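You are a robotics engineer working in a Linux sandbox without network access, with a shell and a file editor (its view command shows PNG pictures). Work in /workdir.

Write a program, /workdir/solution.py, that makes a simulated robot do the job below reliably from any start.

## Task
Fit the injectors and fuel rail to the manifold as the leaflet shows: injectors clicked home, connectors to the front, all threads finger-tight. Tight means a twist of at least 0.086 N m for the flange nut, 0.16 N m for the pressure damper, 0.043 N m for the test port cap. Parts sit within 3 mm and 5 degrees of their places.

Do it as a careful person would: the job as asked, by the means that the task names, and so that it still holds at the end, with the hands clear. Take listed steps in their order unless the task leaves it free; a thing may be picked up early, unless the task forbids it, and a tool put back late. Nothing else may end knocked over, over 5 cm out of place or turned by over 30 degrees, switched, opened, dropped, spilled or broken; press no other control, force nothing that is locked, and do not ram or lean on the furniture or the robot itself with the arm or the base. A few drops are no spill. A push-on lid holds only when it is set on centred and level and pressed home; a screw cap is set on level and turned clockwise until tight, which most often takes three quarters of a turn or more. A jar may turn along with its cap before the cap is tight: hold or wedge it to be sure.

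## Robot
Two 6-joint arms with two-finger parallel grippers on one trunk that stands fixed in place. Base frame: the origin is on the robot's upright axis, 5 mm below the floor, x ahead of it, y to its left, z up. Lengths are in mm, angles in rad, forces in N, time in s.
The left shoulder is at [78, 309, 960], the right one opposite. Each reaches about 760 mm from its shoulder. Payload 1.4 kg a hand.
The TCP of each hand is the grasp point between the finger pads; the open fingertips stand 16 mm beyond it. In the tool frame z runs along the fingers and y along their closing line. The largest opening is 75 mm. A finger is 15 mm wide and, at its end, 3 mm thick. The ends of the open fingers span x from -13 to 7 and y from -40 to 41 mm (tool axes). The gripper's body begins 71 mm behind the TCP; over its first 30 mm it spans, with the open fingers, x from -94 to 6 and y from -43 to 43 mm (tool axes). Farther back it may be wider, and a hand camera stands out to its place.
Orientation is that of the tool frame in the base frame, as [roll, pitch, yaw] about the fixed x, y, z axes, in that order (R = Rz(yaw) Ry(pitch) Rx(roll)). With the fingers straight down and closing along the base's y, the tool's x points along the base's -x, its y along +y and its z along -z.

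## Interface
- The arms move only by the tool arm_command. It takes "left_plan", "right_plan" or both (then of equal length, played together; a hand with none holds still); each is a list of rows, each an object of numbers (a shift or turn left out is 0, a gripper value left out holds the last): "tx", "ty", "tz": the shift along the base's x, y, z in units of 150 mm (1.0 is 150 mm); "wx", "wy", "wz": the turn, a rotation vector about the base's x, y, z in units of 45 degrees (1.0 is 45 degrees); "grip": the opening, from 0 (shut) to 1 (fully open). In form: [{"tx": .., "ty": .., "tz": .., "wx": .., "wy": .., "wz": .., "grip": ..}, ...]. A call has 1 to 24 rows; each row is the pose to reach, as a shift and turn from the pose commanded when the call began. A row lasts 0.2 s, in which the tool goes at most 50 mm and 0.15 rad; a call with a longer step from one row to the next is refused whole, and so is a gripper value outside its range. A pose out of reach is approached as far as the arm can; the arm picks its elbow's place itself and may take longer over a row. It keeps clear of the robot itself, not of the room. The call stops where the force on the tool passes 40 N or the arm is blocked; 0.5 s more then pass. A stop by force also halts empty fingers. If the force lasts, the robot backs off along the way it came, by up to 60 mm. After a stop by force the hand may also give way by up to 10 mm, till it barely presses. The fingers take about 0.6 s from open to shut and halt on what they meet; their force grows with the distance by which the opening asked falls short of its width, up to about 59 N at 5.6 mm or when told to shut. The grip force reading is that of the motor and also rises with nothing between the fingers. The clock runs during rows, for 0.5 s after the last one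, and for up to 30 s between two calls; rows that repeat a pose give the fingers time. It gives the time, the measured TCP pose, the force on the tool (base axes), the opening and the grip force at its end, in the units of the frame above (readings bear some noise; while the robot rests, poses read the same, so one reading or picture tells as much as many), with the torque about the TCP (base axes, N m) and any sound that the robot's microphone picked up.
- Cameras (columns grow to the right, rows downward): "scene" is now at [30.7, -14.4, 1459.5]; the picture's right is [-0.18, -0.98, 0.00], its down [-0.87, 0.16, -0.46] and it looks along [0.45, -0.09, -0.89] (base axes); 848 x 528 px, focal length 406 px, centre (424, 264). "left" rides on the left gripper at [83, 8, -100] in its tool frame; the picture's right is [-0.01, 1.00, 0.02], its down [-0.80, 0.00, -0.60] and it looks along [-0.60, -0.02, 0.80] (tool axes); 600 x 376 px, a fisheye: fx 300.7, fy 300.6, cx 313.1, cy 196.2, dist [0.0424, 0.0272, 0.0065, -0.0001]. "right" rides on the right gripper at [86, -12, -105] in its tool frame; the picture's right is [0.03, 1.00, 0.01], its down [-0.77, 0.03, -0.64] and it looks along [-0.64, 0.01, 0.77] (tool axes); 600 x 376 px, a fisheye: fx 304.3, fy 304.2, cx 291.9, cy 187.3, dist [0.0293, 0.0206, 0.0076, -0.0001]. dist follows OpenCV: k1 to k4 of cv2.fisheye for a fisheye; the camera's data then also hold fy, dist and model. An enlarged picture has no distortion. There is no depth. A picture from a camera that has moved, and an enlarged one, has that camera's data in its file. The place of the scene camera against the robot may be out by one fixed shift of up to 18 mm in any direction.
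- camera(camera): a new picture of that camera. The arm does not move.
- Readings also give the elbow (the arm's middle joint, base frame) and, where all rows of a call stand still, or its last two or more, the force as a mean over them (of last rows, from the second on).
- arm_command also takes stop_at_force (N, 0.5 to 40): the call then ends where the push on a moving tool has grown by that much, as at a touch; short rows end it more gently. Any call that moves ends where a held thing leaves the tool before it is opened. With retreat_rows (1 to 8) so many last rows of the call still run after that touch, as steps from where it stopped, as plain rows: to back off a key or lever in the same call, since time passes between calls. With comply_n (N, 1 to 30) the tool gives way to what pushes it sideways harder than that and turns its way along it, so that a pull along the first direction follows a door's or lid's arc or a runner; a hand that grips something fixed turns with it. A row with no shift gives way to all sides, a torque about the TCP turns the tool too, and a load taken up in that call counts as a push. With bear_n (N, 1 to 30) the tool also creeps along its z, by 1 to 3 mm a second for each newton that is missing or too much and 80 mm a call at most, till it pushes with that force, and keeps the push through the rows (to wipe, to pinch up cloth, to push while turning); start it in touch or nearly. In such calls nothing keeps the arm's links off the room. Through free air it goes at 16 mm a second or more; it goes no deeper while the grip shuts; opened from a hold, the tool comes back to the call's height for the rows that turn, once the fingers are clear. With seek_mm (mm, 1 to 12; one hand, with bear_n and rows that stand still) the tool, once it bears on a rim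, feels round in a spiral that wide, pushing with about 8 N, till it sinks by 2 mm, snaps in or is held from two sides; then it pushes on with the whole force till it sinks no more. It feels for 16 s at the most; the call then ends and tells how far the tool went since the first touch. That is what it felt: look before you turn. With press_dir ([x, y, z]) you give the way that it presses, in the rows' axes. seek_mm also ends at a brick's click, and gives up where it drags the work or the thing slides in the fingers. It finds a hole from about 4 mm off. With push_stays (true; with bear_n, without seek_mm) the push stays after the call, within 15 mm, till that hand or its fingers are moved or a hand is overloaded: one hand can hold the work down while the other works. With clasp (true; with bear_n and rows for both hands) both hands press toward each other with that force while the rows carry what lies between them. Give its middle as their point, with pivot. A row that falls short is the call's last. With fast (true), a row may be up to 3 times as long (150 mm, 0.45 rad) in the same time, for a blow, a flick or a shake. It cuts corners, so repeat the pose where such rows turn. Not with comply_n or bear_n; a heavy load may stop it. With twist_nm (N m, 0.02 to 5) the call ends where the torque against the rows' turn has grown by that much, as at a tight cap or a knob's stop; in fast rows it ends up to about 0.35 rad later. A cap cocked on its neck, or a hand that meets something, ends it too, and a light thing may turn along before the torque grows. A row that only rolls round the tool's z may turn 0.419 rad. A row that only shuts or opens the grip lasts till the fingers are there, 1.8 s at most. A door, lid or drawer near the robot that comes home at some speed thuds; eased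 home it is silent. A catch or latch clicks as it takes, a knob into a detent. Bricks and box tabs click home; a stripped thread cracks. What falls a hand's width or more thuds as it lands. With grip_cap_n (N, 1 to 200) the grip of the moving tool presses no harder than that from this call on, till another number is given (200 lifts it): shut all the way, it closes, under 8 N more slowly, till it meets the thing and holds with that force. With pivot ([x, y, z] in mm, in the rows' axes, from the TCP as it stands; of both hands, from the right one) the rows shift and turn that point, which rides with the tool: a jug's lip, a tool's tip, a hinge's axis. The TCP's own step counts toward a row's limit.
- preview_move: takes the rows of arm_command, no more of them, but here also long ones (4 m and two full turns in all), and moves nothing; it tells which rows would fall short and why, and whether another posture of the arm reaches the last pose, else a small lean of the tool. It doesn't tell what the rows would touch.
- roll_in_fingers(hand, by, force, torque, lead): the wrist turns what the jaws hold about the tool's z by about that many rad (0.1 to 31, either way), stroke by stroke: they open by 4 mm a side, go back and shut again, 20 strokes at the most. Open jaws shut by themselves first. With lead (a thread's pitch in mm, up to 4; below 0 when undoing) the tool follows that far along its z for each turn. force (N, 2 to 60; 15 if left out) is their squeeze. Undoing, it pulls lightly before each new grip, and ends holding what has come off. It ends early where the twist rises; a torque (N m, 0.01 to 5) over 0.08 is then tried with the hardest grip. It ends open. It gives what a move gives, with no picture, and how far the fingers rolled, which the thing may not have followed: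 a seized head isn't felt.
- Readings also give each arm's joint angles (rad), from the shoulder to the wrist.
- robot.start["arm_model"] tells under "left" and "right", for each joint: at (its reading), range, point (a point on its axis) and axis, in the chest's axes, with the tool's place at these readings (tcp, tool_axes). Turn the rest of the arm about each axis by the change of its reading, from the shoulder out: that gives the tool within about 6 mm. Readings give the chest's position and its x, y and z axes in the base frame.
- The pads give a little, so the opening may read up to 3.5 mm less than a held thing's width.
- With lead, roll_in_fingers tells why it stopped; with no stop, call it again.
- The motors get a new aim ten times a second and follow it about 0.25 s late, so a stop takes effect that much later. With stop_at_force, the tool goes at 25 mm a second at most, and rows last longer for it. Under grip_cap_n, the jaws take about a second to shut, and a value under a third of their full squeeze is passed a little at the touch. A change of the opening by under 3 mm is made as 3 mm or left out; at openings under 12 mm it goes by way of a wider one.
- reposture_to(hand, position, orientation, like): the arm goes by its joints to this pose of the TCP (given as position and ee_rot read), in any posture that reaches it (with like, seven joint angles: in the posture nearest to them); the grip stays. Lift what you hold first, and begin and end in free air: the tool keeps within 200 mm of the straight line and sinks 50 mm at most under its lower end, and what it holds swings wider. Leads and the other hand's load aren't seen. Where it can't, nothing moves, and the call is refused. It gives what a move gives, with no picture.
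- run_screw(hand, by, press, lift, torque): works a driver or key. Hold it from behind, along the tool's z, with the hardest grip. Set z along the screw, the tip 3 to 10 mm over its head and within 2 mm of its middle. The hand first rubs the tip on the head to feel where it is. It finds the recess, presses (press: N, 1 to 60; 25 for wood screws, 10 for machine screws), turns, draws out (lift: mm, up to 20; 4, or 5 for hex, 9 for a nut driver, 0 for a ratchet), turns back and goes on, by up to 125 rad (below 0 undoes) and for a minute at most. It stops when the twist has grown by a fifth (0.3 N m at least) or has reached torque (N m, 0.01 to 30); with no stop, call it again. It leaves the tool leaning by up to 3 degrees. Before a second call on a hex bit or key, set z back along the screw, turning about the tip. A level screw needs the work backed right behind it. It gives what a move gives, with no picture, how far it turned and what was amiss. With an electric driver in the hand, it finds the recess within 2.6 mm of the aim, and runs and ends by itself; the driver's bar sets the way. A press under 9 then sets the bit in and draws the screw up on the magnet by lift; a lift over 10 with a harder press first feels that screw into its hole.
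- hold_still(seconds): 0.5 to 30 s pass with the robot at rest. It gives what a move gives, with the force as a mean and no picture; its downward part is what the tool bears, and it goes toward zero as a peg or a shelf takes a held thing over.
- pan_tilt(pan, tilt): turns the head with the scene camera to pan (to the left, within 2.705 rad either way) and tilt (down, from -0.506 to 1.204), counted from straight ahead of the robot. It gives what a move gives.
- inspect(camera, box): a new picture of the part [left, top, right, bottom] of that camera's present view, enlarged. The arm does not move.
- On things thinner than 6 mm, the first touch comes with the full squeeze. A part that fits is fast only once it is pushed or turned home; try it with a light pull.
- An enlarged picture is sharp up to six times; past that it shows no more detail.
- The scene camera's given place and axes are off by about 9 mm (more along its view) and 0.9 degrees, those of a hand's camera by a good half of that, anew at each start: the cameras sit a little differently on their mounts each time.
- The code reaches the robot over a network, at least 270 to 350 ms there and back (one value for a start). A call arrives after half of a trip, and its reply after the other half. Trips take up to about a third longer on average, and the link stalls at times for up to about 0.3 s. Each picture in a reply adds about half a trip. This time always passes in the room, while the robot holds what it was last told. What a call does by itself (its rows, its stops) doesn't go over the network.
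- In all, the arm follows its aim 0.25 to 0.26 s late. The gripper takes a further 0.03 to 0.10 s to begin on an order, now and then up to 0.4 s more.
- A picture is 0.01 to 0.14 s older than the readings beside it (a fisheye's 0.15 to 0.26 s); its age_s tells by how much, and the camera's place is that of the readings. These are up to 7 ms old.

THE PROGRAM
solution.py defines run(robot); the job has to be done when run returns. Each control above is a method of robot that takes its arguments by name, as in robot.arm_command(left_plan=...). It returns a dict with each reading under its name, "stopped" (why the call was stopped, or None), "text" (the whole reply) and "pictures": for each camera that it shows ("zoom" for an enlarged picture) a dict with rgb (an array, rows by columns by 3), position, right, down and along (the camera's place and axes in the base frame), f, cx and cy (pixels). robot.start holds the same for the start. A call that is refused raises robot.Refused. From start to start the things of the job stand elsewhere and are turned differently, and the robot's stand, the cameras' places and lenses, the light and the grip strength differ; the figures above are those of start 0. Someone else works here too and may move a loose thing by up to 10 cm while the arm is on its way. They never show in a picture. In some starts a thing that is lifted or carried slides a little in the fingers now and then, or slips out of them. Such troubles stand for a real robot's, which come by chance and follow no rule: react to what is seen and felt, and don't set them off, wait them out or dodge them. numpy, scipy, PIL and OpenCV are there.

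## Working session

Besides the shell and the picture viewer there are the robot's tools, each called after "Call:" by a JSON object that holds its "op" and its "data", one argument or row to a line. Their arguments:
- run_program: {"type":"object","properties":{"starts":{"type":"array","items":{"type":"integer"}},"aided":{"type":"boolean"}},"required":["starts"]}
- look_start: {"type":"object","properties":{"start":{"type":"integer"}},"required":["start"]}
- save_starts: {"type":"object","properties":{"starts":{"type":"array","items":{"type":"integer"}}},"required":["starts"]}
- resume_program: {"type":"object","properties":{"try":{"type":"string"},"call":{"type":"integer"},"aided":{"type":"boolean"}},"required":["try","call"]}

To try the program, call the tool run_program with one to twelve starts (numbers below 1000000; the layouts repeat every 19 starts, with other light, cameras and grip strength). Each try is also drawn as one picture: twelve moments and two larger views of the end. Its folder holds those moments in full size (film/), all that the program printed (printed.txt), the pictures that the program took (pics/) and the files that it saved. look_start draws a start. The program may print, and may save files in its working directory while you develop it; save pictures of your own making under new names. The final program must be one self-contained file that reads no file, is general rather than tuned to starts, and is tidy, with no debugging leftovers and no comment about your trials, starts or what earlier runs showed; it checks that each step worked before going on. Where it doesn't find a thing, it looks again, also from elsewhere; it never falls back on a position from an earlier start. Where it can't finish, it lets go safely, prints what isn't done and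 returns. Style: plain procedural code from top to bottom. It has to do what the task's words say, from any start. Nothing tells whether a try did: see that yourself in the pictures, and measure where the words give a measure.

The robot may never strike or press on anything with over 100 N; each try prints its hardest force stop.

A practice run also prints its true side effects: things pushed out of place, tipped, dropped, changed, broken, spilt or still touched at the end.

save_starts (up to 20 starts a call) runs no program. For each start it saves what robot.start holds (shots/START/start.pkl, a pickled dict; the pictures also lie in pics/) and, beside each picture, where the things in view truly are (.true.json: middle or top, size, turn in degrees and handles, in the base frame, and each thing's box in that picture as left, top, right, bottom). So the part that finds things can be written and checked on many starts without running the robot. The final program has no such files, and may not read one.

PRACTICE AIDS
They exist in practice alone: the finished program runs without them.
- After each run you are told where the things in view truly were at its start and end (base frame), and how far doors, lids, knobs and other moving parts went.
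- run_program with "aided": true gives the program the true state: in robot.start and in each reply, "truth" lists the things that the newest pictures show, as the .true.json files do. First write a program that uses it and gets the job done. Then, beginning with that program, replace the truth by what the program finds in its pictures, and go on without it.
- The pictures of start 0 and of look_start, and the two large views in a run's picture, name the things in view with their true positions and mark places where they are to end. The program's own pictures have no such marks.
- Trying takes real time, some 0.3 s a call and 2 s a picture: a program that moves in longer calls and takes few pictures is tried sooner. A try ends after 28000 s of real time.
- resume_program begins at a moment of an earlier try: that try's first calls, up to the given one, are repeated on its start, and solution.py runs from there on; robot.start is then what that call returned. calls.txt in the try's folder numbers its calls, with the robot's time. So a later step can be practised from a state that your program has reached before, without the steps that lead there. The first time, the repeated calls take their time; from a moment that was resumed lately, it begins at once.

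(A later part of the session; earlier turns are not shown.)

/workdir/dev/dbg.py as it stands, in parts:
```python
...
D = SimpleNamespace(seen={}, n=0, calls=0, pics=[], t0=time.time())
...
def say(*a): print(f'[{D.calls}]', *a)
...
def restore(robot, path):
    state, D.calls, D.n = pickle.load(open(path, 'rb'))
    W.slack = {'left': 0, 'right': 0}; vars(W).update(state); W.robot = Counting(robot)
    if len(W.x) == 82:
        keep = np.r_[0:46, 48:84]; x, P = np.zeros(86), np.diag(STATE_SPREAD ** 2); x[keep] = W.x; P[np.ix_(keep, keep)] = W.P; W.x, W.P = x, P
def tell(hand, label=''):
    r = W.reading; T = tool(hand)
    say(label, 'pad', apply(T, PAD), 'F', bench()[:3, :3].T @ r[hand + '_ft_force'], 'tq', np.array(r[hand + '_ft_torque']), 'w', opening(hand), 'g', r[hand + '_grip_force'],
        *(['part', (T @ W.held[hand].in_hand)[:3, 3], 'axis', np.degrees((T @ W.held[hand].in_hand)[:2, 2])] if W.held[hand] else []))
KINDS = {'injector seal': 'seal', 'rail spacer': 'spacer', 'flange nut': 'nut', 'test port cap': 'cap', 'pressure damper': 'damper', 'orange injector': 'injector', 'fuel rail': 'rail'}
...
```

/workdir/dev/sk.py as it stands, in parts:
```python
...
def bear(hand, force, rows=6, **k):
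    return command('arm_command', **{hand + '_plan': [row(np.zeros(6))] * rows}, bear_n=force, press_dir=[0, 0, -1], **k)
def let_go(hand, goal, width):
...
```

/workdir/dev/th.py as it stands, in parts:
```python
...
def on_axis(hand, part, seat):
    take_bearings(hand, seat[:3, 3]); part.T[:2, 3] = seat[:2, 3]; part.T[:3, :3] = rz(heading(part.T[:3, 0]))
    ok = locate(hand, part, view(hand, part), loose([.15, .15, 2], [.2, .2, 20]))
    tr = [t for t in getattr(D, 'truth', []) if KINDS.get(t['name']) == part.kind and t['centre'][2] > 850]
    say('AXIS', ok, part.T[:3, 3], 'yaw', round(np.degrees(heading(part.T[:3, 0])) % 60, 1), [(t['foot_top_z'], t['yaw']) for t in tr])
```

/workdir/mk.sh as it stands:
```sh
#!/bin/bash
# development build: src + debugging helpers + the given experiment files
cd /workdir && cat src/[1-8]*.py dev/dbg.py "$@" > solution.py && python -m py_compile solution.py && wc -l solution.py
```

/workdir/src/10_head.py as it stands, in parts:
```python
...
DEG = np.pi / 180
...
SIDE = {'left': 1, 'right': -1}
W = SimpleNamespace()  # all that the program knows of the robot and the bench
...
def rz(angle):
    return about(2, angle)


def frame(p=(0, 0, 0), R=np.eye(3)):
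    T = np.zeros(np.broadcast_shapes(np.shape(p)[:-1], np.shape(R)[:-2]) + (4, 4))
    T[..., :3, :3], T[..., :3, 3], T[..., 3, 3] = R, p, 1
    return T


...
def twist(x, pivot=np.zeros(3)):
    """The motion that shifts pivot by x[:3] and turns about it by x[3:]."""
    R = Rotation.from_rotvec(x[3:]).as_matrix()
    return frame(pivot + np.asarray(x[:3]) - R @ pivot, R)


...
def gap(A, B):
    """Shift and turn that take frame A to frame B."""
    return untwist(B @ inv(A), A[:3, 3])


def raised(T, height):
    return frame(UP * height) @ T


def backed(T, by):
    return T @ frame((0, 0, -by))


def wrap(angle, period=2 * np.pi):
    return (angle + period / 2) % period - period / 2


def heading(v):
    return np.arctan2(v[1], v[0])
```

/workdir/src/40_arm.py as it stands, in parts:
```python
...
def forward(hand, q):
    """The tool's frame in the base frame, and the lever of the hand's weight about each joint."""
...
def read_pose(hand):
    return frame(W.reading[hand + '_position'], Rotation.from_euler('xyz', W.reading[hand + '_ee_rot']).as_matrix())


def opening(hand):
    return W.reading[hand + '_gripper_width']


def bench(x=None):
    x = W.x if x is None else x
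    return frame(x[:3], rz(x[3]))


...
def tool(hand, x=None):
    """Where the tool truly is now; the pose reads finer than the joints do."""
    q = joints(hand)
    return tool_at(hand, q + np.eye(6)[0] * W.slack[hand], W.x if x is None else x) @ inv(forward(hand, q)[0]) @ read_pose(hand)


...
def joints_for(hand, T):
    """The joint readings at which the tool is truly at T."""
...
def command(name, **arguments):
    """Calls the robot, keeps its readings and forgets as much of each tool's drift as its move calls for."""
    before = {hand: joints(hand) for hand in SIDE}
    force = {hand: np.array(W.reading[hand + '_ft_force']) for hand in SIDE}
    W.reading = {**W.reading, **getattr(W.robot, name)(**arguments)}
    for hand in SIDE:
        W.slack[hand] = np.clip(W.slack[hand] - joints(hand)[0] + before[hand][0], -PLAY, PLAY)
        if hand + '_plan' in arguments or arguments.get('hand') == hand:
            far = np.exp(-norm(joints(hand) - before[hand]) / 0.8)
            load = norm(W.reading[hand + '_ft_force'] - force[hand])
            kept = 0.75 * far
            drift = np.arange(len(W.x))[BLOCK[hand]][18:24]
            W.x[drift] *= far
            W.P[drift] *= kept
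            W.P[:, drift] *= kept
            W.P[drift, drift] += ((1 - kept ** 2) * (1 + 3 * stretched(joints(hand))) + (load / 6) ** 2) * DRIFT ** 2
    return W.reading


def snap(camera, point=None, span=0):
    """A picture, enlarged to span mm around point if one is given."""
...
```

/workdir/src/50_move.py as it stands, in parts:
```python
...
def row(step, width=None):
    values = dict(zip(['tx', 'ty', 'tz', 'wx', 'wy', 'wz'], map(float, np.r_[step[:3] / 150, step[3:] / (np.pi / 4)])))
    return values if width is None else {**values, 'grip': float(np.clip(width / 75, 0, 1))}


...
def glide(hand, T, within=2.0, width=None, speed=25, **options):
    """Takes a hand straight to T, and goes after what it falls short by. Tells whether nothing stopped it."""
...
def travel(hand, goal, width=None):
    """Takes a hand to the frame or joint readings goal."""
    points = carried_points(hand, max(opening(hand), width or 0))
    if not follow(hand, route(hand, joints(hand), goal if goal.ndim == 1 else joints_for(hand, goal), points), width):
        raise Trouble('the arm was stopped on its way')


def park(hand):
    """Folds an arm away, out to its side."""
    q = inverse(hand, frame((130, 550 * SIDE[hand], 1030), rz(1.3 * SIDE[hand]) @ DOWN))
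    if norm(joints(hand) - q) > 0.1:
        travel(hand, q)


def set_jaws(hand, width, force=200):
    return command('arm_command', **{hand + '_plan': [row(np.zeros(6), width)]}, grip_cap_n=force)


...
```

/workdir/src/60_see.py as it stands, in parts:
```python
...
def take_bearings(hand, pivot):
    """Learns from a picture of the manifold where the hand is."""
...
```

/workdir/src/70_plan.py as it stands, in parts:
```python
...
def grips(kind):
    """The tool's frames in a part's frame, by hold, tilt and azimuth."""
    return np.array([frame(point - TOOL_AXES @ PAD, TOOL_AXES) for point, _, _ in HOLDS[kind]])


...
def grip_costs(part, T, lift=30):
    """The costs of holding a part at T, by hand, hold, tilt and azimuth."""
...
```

```bash
cd /workdir && cut -c1-200 runs/030_start4/log.txt | grep -v locate | sed 's/; the commanded pose is now the measured one//' | head -120
```

```text
[598] plan cap left 0.2812786322870962 10.0 0 18
[603] grasp err [ 0.1  -0.1   0.11 -0.04  0.03 -0.08]
[605] shut pad [-32.21 411.89   9.77] F [-0.99 -0.32  0.5 ] tq [-0.02 -0.03  0.03] w 13.9 g 15.3
[606] up pad [-33.28 411.03  38.28] F [ 0.52 -1.29 -1.7 ] tq [0.01 0.01 0.01] w 13.9 g 15.5 part [-33.66 410.98  28.88] axis [ 0.59 -0.18]
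  [609] held cap o89 q=0.79 n=189 [-0.15  0.26  0.36  0.05 -0.28 -0.02] sd [0.11 0.28 0.29]
[609] hover err [-2.53 -0.26 -9.5   0.05 -0.09 -0.  ]
  [613] held cap o90 q=0.78 n=190 [ 0.09 -0.01 -0.1   0.04  0.11 -0.05] sd [0.11 0.28 0.29]
[613] hover err [ 0.24 -0.34 -0.28  0.22  0.14  0.  ]
[613] hover pad [  0.06 130.49 160.93] F [ 3.84 -2.23 -0.2 ] tq [0.01 0.02 0.05] w 13.9 g 15.1 part [ -0.24 130.34 151.28] axis [-0.14  0.22]
[613] CHECKPOINT caphover real 230
[614] bear pad [  0.61 130.48 149.78] F [0.5  0.11 0.3 ] tq [ 0.04 -0.02 -0.05] w 13.9 g 15.1 part [  0.36 130.32 140.13] axis [-0.45  0.29]
[615] seen pad [  0.86 130.71 149.86] F [0.5  0.11 0.3 ] tq [ 0.04 -0.02 -0.05] w 13.9 g 15.1 part [  0.61 130.53 140.21] axis [-0.43  0.39]
[617] turned pad [ -0.05 129.5  148.5 ] F [-2.93  1.55  3.1 ] tq [-0.03 -0.06  0.05] w 13.9 g 15.5 part [  0.23 129.49 138.85] axis [0.26 0.75]
[618] pulled pad [ -0.37 129.59 149.  ] F [-2.71  0.65 -3.1 ] tq [-0.04  0.08  0.02] w 13.9 g 16.1 part [ -0.11 129.58 139.35] axis [0.37 0.72]
[619] back pad [ -0.14 129.53 148.71] F [ 0.72 -1.09  0.5 ] tq [0.04 0.08 0.  ] w 13.9 g 15.3 part [  0.14 129.51 139.06] axis [0.26 0.76]
[622] AXIS True [  0.44 129.79 140.77] yaw 18.0 [([883.0, 899.0], 79.0)]
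[626] 0 F15 lim 0.08 w0 13.9 turned 180 pad [ -0.42 128.88 150.85] F [-1.21  0.68 -0.5 ] tq [ 0.   -0.04  0.06] w 13.9 g 14.8
[631] 1 F15 lim 0.08 w0 13.9 turned 180 pad [  0.04 129.44 149.87] F [ 4.13 -1.52  2.7 ] tq [-0.06  0.07  0.04] w 13.9 g 13.8
[634] AXIS True [  0.41 129.79 139.81] yaw 28.5 [([882.0, 898.0], 80.0)]
[638] 2 F15 lim 0.08 w0 13.9 turned 180 pad [  0.08 129.67 149.47] F [-2.    0.06  1.6 ] tq [0.01 0.   0.07] w 13.9 g 13.9
[643] 3 F15 lim 0.08 w0 13.9 turned 180 pad [  0.15 129.93 149.09] F [ 1.73 -1.77  1.  ] tq [-0.01  0.01  0.09] w 13.9 g 14.7
[646] AXIS True [  0.45 129.78 138.62] yaw 29.4 [([881.0, 897.0], 80.0)]
[650] 4 F15 lim 0.08 w0 13.9 turned 179 pad [  0.28 129.23 148.79] F [ 4.03 -1.53  1.7 ] tq [0.   0.12 0.16] w 13.9 g 14.0
[655] stopped: stopped in row 5 (left hand): the torque grew by the amount asked
[655] 5 F15 lim 0.08 w0 13.9 turned 26 pad [  2.13 131.24 148.7 ] F [-0.7  -0.11  0.3 ] tq [-0.02  0.03  0.  ] w 13.9 g 13.6
[658] AXIS True [  0.36 129.76 137.81] yaw 28.6 [([881.0, 897.0], -101.0)]
[662] stopped: stopped in row 3 (left hand): the torque grew by the amount asked
[662] 6 F15 lim 0.08 w0 13.9 turned 4 pad [  1.06 130.84 147.7 ] F [-1.43  1.57  0.2 ] tq [ 0.01  0.03 -0.09] w 13.9 g 14.1
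[665] AXIS True [  0.32 129.92 137.57] yaw 32.0 [([881.0, 897.0], -99.0)]
[669] stopped: stopped in row 3 (left hand): the torque grew by the amount asked
[669] 7 F25 lim 0.15 w0 13.7 turned 7 pad [  0.75 129.93 147.18] F [-1.83  1.37  0.1 ] tq [-0.09 -0.11 -0.01] w 13.7 g 26.1
[672] AXIS True [  0.18 130.   137.6 ] yaw 27.8 [([881.0, 897.0], -97.0)]
[676] stopped: stopped in row 13 (left hand): the held thing left the tool
[676] 8 F40 lim 0.3 w0 13.7 turned 101 pad [ 13.12 124.27 148.63] F [0.59 0.31 0.9 ] tq [-0.03 -0.01  0.01] w 0.0 g 0.1
[679] AXIS True [  0.16 130.02 138.42] yaw 26.3 [([881.0, 897.0], -101.0)]
[683] stopped: stopped in row 15 (left hand): the held thing left the tool
[683] 9 F200 lim 0.6 w0 13.5 turned 111 pad [ 12.21 124.17 149.06] F [ 0.5   0.21 -0.3 ] tq [-0.02 -0.05  0.02] w 0.0 g 40.4
[686] AXIS True [  0.17 130.03 138.28] yaw 26.9 [([881.0, 897.0], -101.0)]
[690] stopped: stopped in row 15 (left hand): the held thing left the tool
[690] 10 F200 lim 1.2 w0 13.5 turned 111 pad [ 10.3  125.54 148.12] F [-2.3  -0.14  0.5 ] tq [ 0.03 -0.03  0.04] w 0.0 g 40.9
[693] AXIS True [  0.17 130.02 138.35] yaw 29.9 [([881.0, 897.0], -101.0)]
[694] CHECKPOINT cap real 430
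[694] plan damper right 0.6234004256912553 14.999999999999998 0 18
[700] grasp err [ 0.2   0.14 -0.39  0.03 -0.28 -0.08]
[702] shut pad [ 152.   -176.18   23.24] F [3.28 0.86 1.2 ] tq [-0.02  0.02  0.01] w 37.8 g 36.7
[703] up pad [ 152.33 -176.48   49.43] F [-0.49 -0.51 -1.8 ] tq [ 0.04 -0.06  0.01] w 37.8 g 37.1 part [ 152.14 -176.53   24.82] axis [0.73 0.21]
  [706] held damper o102 q=0.66 n=687 [-0.    0.2  -0.31  0.12 -0.09  0.3 ] sd [0.09 0.11 0.12]
[706] hover err [ -0.56   0.31 -11.31  -0.18  -0.33  -0.  ]
  [709] held damper o103 q=0.66 n=687 [ 0.04  0.   -0.01 -0.    0.04  0.01] sd [0.09 0.11 0.12]
[709] hover err [ 0.62  0.21  0.24 -0.13 -0.08 -0.  ]
[709] hover pad [  -0.4  -136.15  175.86] F [4.26 2.18 0.6 ] tq [-0.02  0.    0.01] w 37.8 g 36.2 part [  -0.62 -136.21  151.56] axis [ 0.08 -0.13]
[709] CHECKPOINT damperhover real 450
[710] bear pad [  -0.44 -135.72  165.43] F [3.65 2.67 7.1 ] tq [-0.19  0.35  0.07] w 37.8 g 37.3 part [  -0.58 -135.68  141.12] axis [-0.13 -0.35]
[711] seen pad [  -0.23 -135.55  165.51] F [3.65 2.67 7.1 ] tq [-0.19  0.35  0.07] w 37.8 g 37.3 part [  -0.36 -135.56  141.2 ] axis [-0.14 -0.24]
[713] turned pad [   0.82 -136.49  163.41] F [-3.76 -2.17  2.2 ] tq [ 0.13 -0.4   0.02] w 37.8 g 37.5 part [   0.93 -136.4   139.11] axis [0.2  0.06]
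[714] pulled pad [   0.91 -136.44  163.94] F [-3.07 -1.56 -3.4 ] tq [ 0.18 -0.24  0.05] w 37.8 g 37.3 part [   1.02 -136.36  139.63] axis [0.2  0.07]
[715] back pad [   1.29 -136.66  163.83] F [-0.8  -0.21  1.6 ] tq [ 0.07 -0.13  0.01] w 37.8 g 37.9 part [   1.42 -136.62  139.52] axis [0.14 0.17]
[718] AXIS True [   0.71 -135.97  141.19] yaw 28.7 [([885.0, 922.0], -152.0)]
[722] 0 F25 lim 0.2 w0 38.0 turned 180 pad [   1.68 -137.88  163.74] F [-3.16 -2.16  0.4 ] tq [-0.02 -0.03  0.07] w 38.0 g 26.6
[728] 1 F25 lim 0.2 w0 38.0 turned 180 pad [   1.25 -136.64  164.43] F [3.04 3.46 3.6 ] tq [-0.01  0.05  0.08] w 38.0 g 25.8
[731] AXIS True [   0.72 -136.1   139.27] yaw 30.5 [([883.0, 921.0], -151.0)]
[735] 2 F25 lim 0.2 w0 38.0 turned 180 pad [   0.55 -136.03  161.69] F [-4.34 -3.28 -4.  ] tq [ 0.35 -0.32  0.06] w 38.0 g 26.6
[740] 3 F25 lim 0.2 w0 38.0 turned 180 pad [   0.86 -136.11  162.02] F [2.38 1.14 1.4 ] tq [-0.11 -0.01  0.06] w 38.0 g 21.0
[743] AXIS True [   0.44 -135.99  138.14] yaw 25.9 [([882.0, 919.0], -150.0)]
[747] stopped: stopped in row 23 (right hand): the torque grew by the amount asked
[747] 4 F25 lim 0.2 w0 38.0 turned 174 pad [   1.6  -137.46  161.06] F [1.38 0.93 2.8 ] tq [-0.13  0.18 -0.16] w 38.0 g 26.3
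[750] AXIS True [   0.33 -136.03  137.48] yaw 31.8 [([881.0, 918.0], 37.0)]
[754] stopped: stopped in row 2 (right hand): the torque grew by the amount asked
[754] 5 F25 lim 0.2 w0 37.6 turned 3 pad [   0.57 -135.8   161.41] F [-2.78 -1.15  0.4 ] tq [ 0.03  0.02 -0.23] w 37.6 g 26.2
[757] AXIS True [   0.15 -135.73  136.76] yaw 31.1 [([881.0, 918.0], 33.0)]
[761] stopped: stopped in row 3 (right hand): the torque grew by the amount asked
[761] 6 F30 lim 0.35 w0 37.8 turned 17 pad [   0.18 -137.18  160.43] F [0.88 0.82 0.4 ] tq [-0.04  0.12 -0.17] w 36.9 g 27.1
[764] AXIS True [  -0.31 -135.94  136.66] yaw 26.5 [([881.0, 918.0], 28.0)]
[768] stopped: stopped in row 2 (right hand): the torque grew by the amount asked
[768] 7 F40 lim 0.6 w0 38.0 turned 2 pad [   0.29 -135.12  160.04] F [-3.27 -1.66  0.2 ] tq [ 0.04  0.02 -0.23] w 37.6 g 34.8
[771] AXIS True [   0.19 -136.01  136.48] yaw 31.4 [([881.0, 918.0], 34.0)]
[775] stopped: stopped in row 4 (right hand): the torque grew by the amount asked
[775] 8 F200 lim 1 w0 37.8 turned 19 pad [   0.3  -135.47  159.54] F [-0.01  0.4  -2.5 ] tq [-0.04  0.27  0.1 ] w 37.0 g 48.9
[778] AXIS True [  -0.36 -136.01  136.73] yaw 26.7 [([881.0, 918.0], 28.0)]
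[782] stopped: stopped in row 21 (right hand): the held thing left the tool
[782] 9 F200 lim 2 w0 37.6 turned 157 pad [ -23.64 -121.88  165.45] F [-0.59 -0.31  1.1 ] tq [0.04 0.04 0.03] w 0.0 g 40.9
[785] AXIS True [   0.51 -135.8   138.16] yaw 27.7 [([881.0, 918.0], 28.0)]
[786] CHECKPOINT damper real 609
[786] CHECKPOINT end real 609
```

```bash
cd /workdir
cat > dev/x7.py <<'E'
def truth_yaw(k): return [t['yaw'] for t in D.truth if KINDS.get(t['name']) == k and t['centre'][2] > 850]
def law(hand, k, p, force, width):
    part = [q for q in W.parts if q.kind == k and q.home][0]; part.T = frame(p, rz(heading(part.T[:3, 0]))); centre = np.array(p, float); seat = frame(p)
    cost = np.max([np.roll(grip_costs(part, part.T, 25), s, -1) for s in range(-6, 7)], axis=0)[list(SIDE).index(hand)]
    if k == 'nut': cost[..., np.arange(36) % 6 != 0] = np.inf
    G = grips(k)[np.unravel_index(cost.argmin(), cost.shape)]
    travel(hand, backed(part.T @ G, 30), width); yaw = heading(part.T[:3, 0]); on_axis(hand, part, seat)
    T = frame(p, rz(heading(part.T[:3, 0]) if k == 'nut' else yaw)) @ G; glide(hand, T, 1); take_bearings(hand, centre); glide(hand, T, 1)
    set_jaws(hand, 0, force); T = tool(hand); y0 = heading(T[:3, 1]); say(k, 'gripped', truth_yaw(k)); out = []
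    for a in list(range(5, 31, 5)) + list(range(26, -27, -4)):
        step = gap(read_pose(hand), forward(hand, joints_for(hand, twist(np.r_[0, 0, 0, 0, 0, a * DEG], centre) @ T))[0])
        r = command('arm_command', **{hand + '_plan': [row(step)] * 3})
        F = bench()[:3, :3].T @ r[hand + '_ft_force']; tq = r[hand + '_ft_torque'][2] + np.cross(tool(hand)[:3, 3] - centre, F)[2] / 1000
        say(a, round(np.degrees(wrap(heading(tool(hand)[:3, 1]) - y0)), 1), truth_yaw(k), round(tq, 2), opening(hand))
    set_jaws(hand, width); say('open', truth_yaw(k)); glide(hand, raised(tool(hand), 25), 5); snap(hand); say('up', truth_yaw(k))
def main(robot):
    restore(robot, '/workdir/runs/030_start4/ck_end.pkl')
    law('right', 'damper', (0, -136, 137.9), 200, 51); park('right')
    law('left', 'cap', (0, 130, 137.9), 40, 26)
    law('left', 'nut', (38, 88, 134.6), 40, 26)
E
./mk.sh dev/sk.py dev/th.py dev/x7.py
```

```text
1100 solution.py
```

Call:
{"op": "resume_program", "data": {
  "try": "030_start4",
  "call": 786,
  "aided": true
}}

```text
start 4: the program ran to its end; ended at 1590 s after 99 calls; force stops 0; side effects: none; picture: runs/031_start4/film.png
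truly, at the start (base frame, mm): injector seal middle [435.0, -188.0, 749.0], turned -23.0 degrees; injector seal middle [370.0, -321.0, 749.0], turned 144.0 degrees; injector seal middle [607.0, 305.0, 749.0], turned -89.0 degrees; injector seal middle [453.0, -264.0, 749.0], turned 109.0 degrees; fuel rail middle [331.0, 50.0, 771.0], turned -91.0 degrees; rail spacer middle [620.0, -113.0, 755.0], turned -72.0 degrees; orange injector middle [367.0, 297.0, 785.0], turned -161.0 degrees; orange injector middle [415.0, 297.0, 785.0], turned -173.0 degrees; orange injector middle [458.0, 296.0, 785.0], turned -155.0 degrees; orange injector middle [506.0, 296.0, 785.0], turned -169.0 degrees; flange nut middle [568.0, 496.0, 748.0], turned 116.0 degrees; flange nut middle [360.0, 474.0, 748.0], turned -111.0 degrees; pressure damper middle [566.0, -135.0, 761.0], turned -78.0 degrees; test port cap middle [389.0, 456.0, 751.0], turned -155.0 degrees
truly, at the end (base frame, mm): injector seal middle [418.0, 88.0, 797.0], turned 9.0 degrees; injector seal middle [415.0, -88.0, 797.0], turned 131.0 degrees; injector seal middle [419.0, 176.0, 797.0], turned -103.0 degrees; injector seal middle [417.0, 0.0, 797.0], turned -27.0 degrees; fuel rail middle [437.0, 59.0, 866.0], turned -91.0 degrees; rail spacer middle [456.0, 132.0, 859.0], turned -60.0 degrees; rail spacer middle [453.0, -45.0, 859.0], turned -71.0 degrees; orange injector middle [409.0, 88.0, 820.0], turned -91.0 degrees; orange injector middle [408.0, 0.0, 820.0], turned -88.0 degrees; orange injector middle [407.0, -88.0, 820.0], turned -92.0 degrees; orange injector middle [410.0, 176.0, 820.0], turned -92.0 degrees; flange nut middle [456.0, 132.0, 883.0], turned -108.0 degrees; pressure damper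 middle [415.0, -92.0, 900.0], turned 28.0 degrees; test port cap middle [419.0, 174.0, 889.0], turned -101.0 degrees; leaflet middle [792.0, 67.0, 875.0], turned -91.0 degrees
```

```bash
cd /workdir && cut -c1-200 runs/031_start4/log.txt | grep -v locate | sed 's/; the commanded pose is now the measured one//; s/^\[[0-9]*\] //' | tr '\n' '|'
```

```text
AXIS True [   0.26 -135.72  138.13] yaw 28.4 [([881.0, 918.0], 28.0)]|damper gripped [28.0]|5 3.0 [31.0] -0.26 37.2|10 10.0 [38.0] -0.24 37.2|15 15.6 [43.0] -0.15 37.2|20 20.3 [48.0] -0.13 37.2|25 25.7 [53.0] -0.13 37.2|30 30.2 [58.0] -0.08 37.0|26 26.8 [54.0] 0.05 37.0|22 22.2 [50.0] 0.09 37.0|18 18.4 [46.0] 0.11 37.0|14 14.0 [42.0] 0.21 37.0|10 10.4 [38.0] 0.24 37.0|6 6.2 [34.0] 0.21 37.0|2 1.8 [30.0] 0.23 37.0|-2 -1.3 [27.0] 0.38 37.0|-6 -6.3 [27.0] 0.36 36.9|-10 -9.8 [27.0] 0.35 36.7|-14 -13.2 [27.0] 0.46 36.5|-18 -17.3 [27.0] 0.61 36.5|-22 -20.8 [27.0] 0.87 36.9|-26 -27.2 [27.0] 0.72 37.0|open [28.0]|up [28.0]|AXIS True [  0.14 130.11 138.63] yaw 31.4 [([881.0, 897.0], -101.0)]|cap gripped [-101.0]|5 4.2 [-97.0] -0.02 13.5|10 10.4 [-92.0] -0.08 13.5|15 14.6 [-88.0] -0.07 13.5|20 20.0 [-83.0] -0.03 13.5|25 25.2 [-77.0] -0.04 13.5|30 30.1 [-72.0] -0.02 13.5|26 27.0 [-75.0] 0.01 13.5|22 21.8 [-80.0] 0.01 13.5|18 18.4 [-83.0] 0.04 13.5|14 13.7 [-88.0] 0.05 13.5|10 10.4 [-90.0] 0.07 13.5|6 6.1 [-94.0] 0.04 13.5|2 1.9 [-98.0] 0.1 13.5|-2 -1.8 [-101.0] 0.07 13.5|-6 -5.9 [-101.0] 0.14 13.5|-10 -10.1 [-101.0] 0.09 13.5|-14 -14.2 [-101.0] 0.06 13.5|-18 -18.3 [-101.0] 0.04 13.5|-22 -21.8 [-101.0] 0.07 13.7|-26 -26.1 [-101.0] 0.13 13.5|open [-101.0]|up [-101.0]|AXIS True [ 38.04  88.07 134.66] yaw 42.2 [([878.0, 888.0], -109.0)]|nut gripped [-109.0]|5 3.1 [-108.0] -0.23 12.2|10 9.9 [-102.0] -0.25 12.3|15 15.1 [-97.0] -0.17 12.3|20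 20.2 [-92.0] -0.1 12.3|25 25.1 [-86.0] -0.02 12.2|30 30.3 [-80.0] -0.07 12.2|26 27.1 [-83.0] 0.06 12.2|22 22.1 [-87.0] 0.01 12.2|18 18.5 [-90.0] 0.07 12.2|14 14.5 [-94.0] 0.12 12.2|10 10.2 [-97.0] 0.17 12.2|6 6.7 [-100.0] 0.22 12.2|2 2.5 [-103.0] 0.26 12.3|-2 -1.7 [-106.0] 0.37 12.3|-6 -5.7 [-107.0] 0.37 12.7|-10 -10.2 [-107.0] 0.33 12.9|-14 -13.9 [-108.0] 0.28 13.3|-18 -17.9 [-108.0] 0.28 13.5|-22 -22.0 [-108.0] 0.26 13.7|-26 -26.2 [-108.0] 0.2 13.9|open [-108.0]|up [-108.0]|CHECKPOINT end real 555|
```

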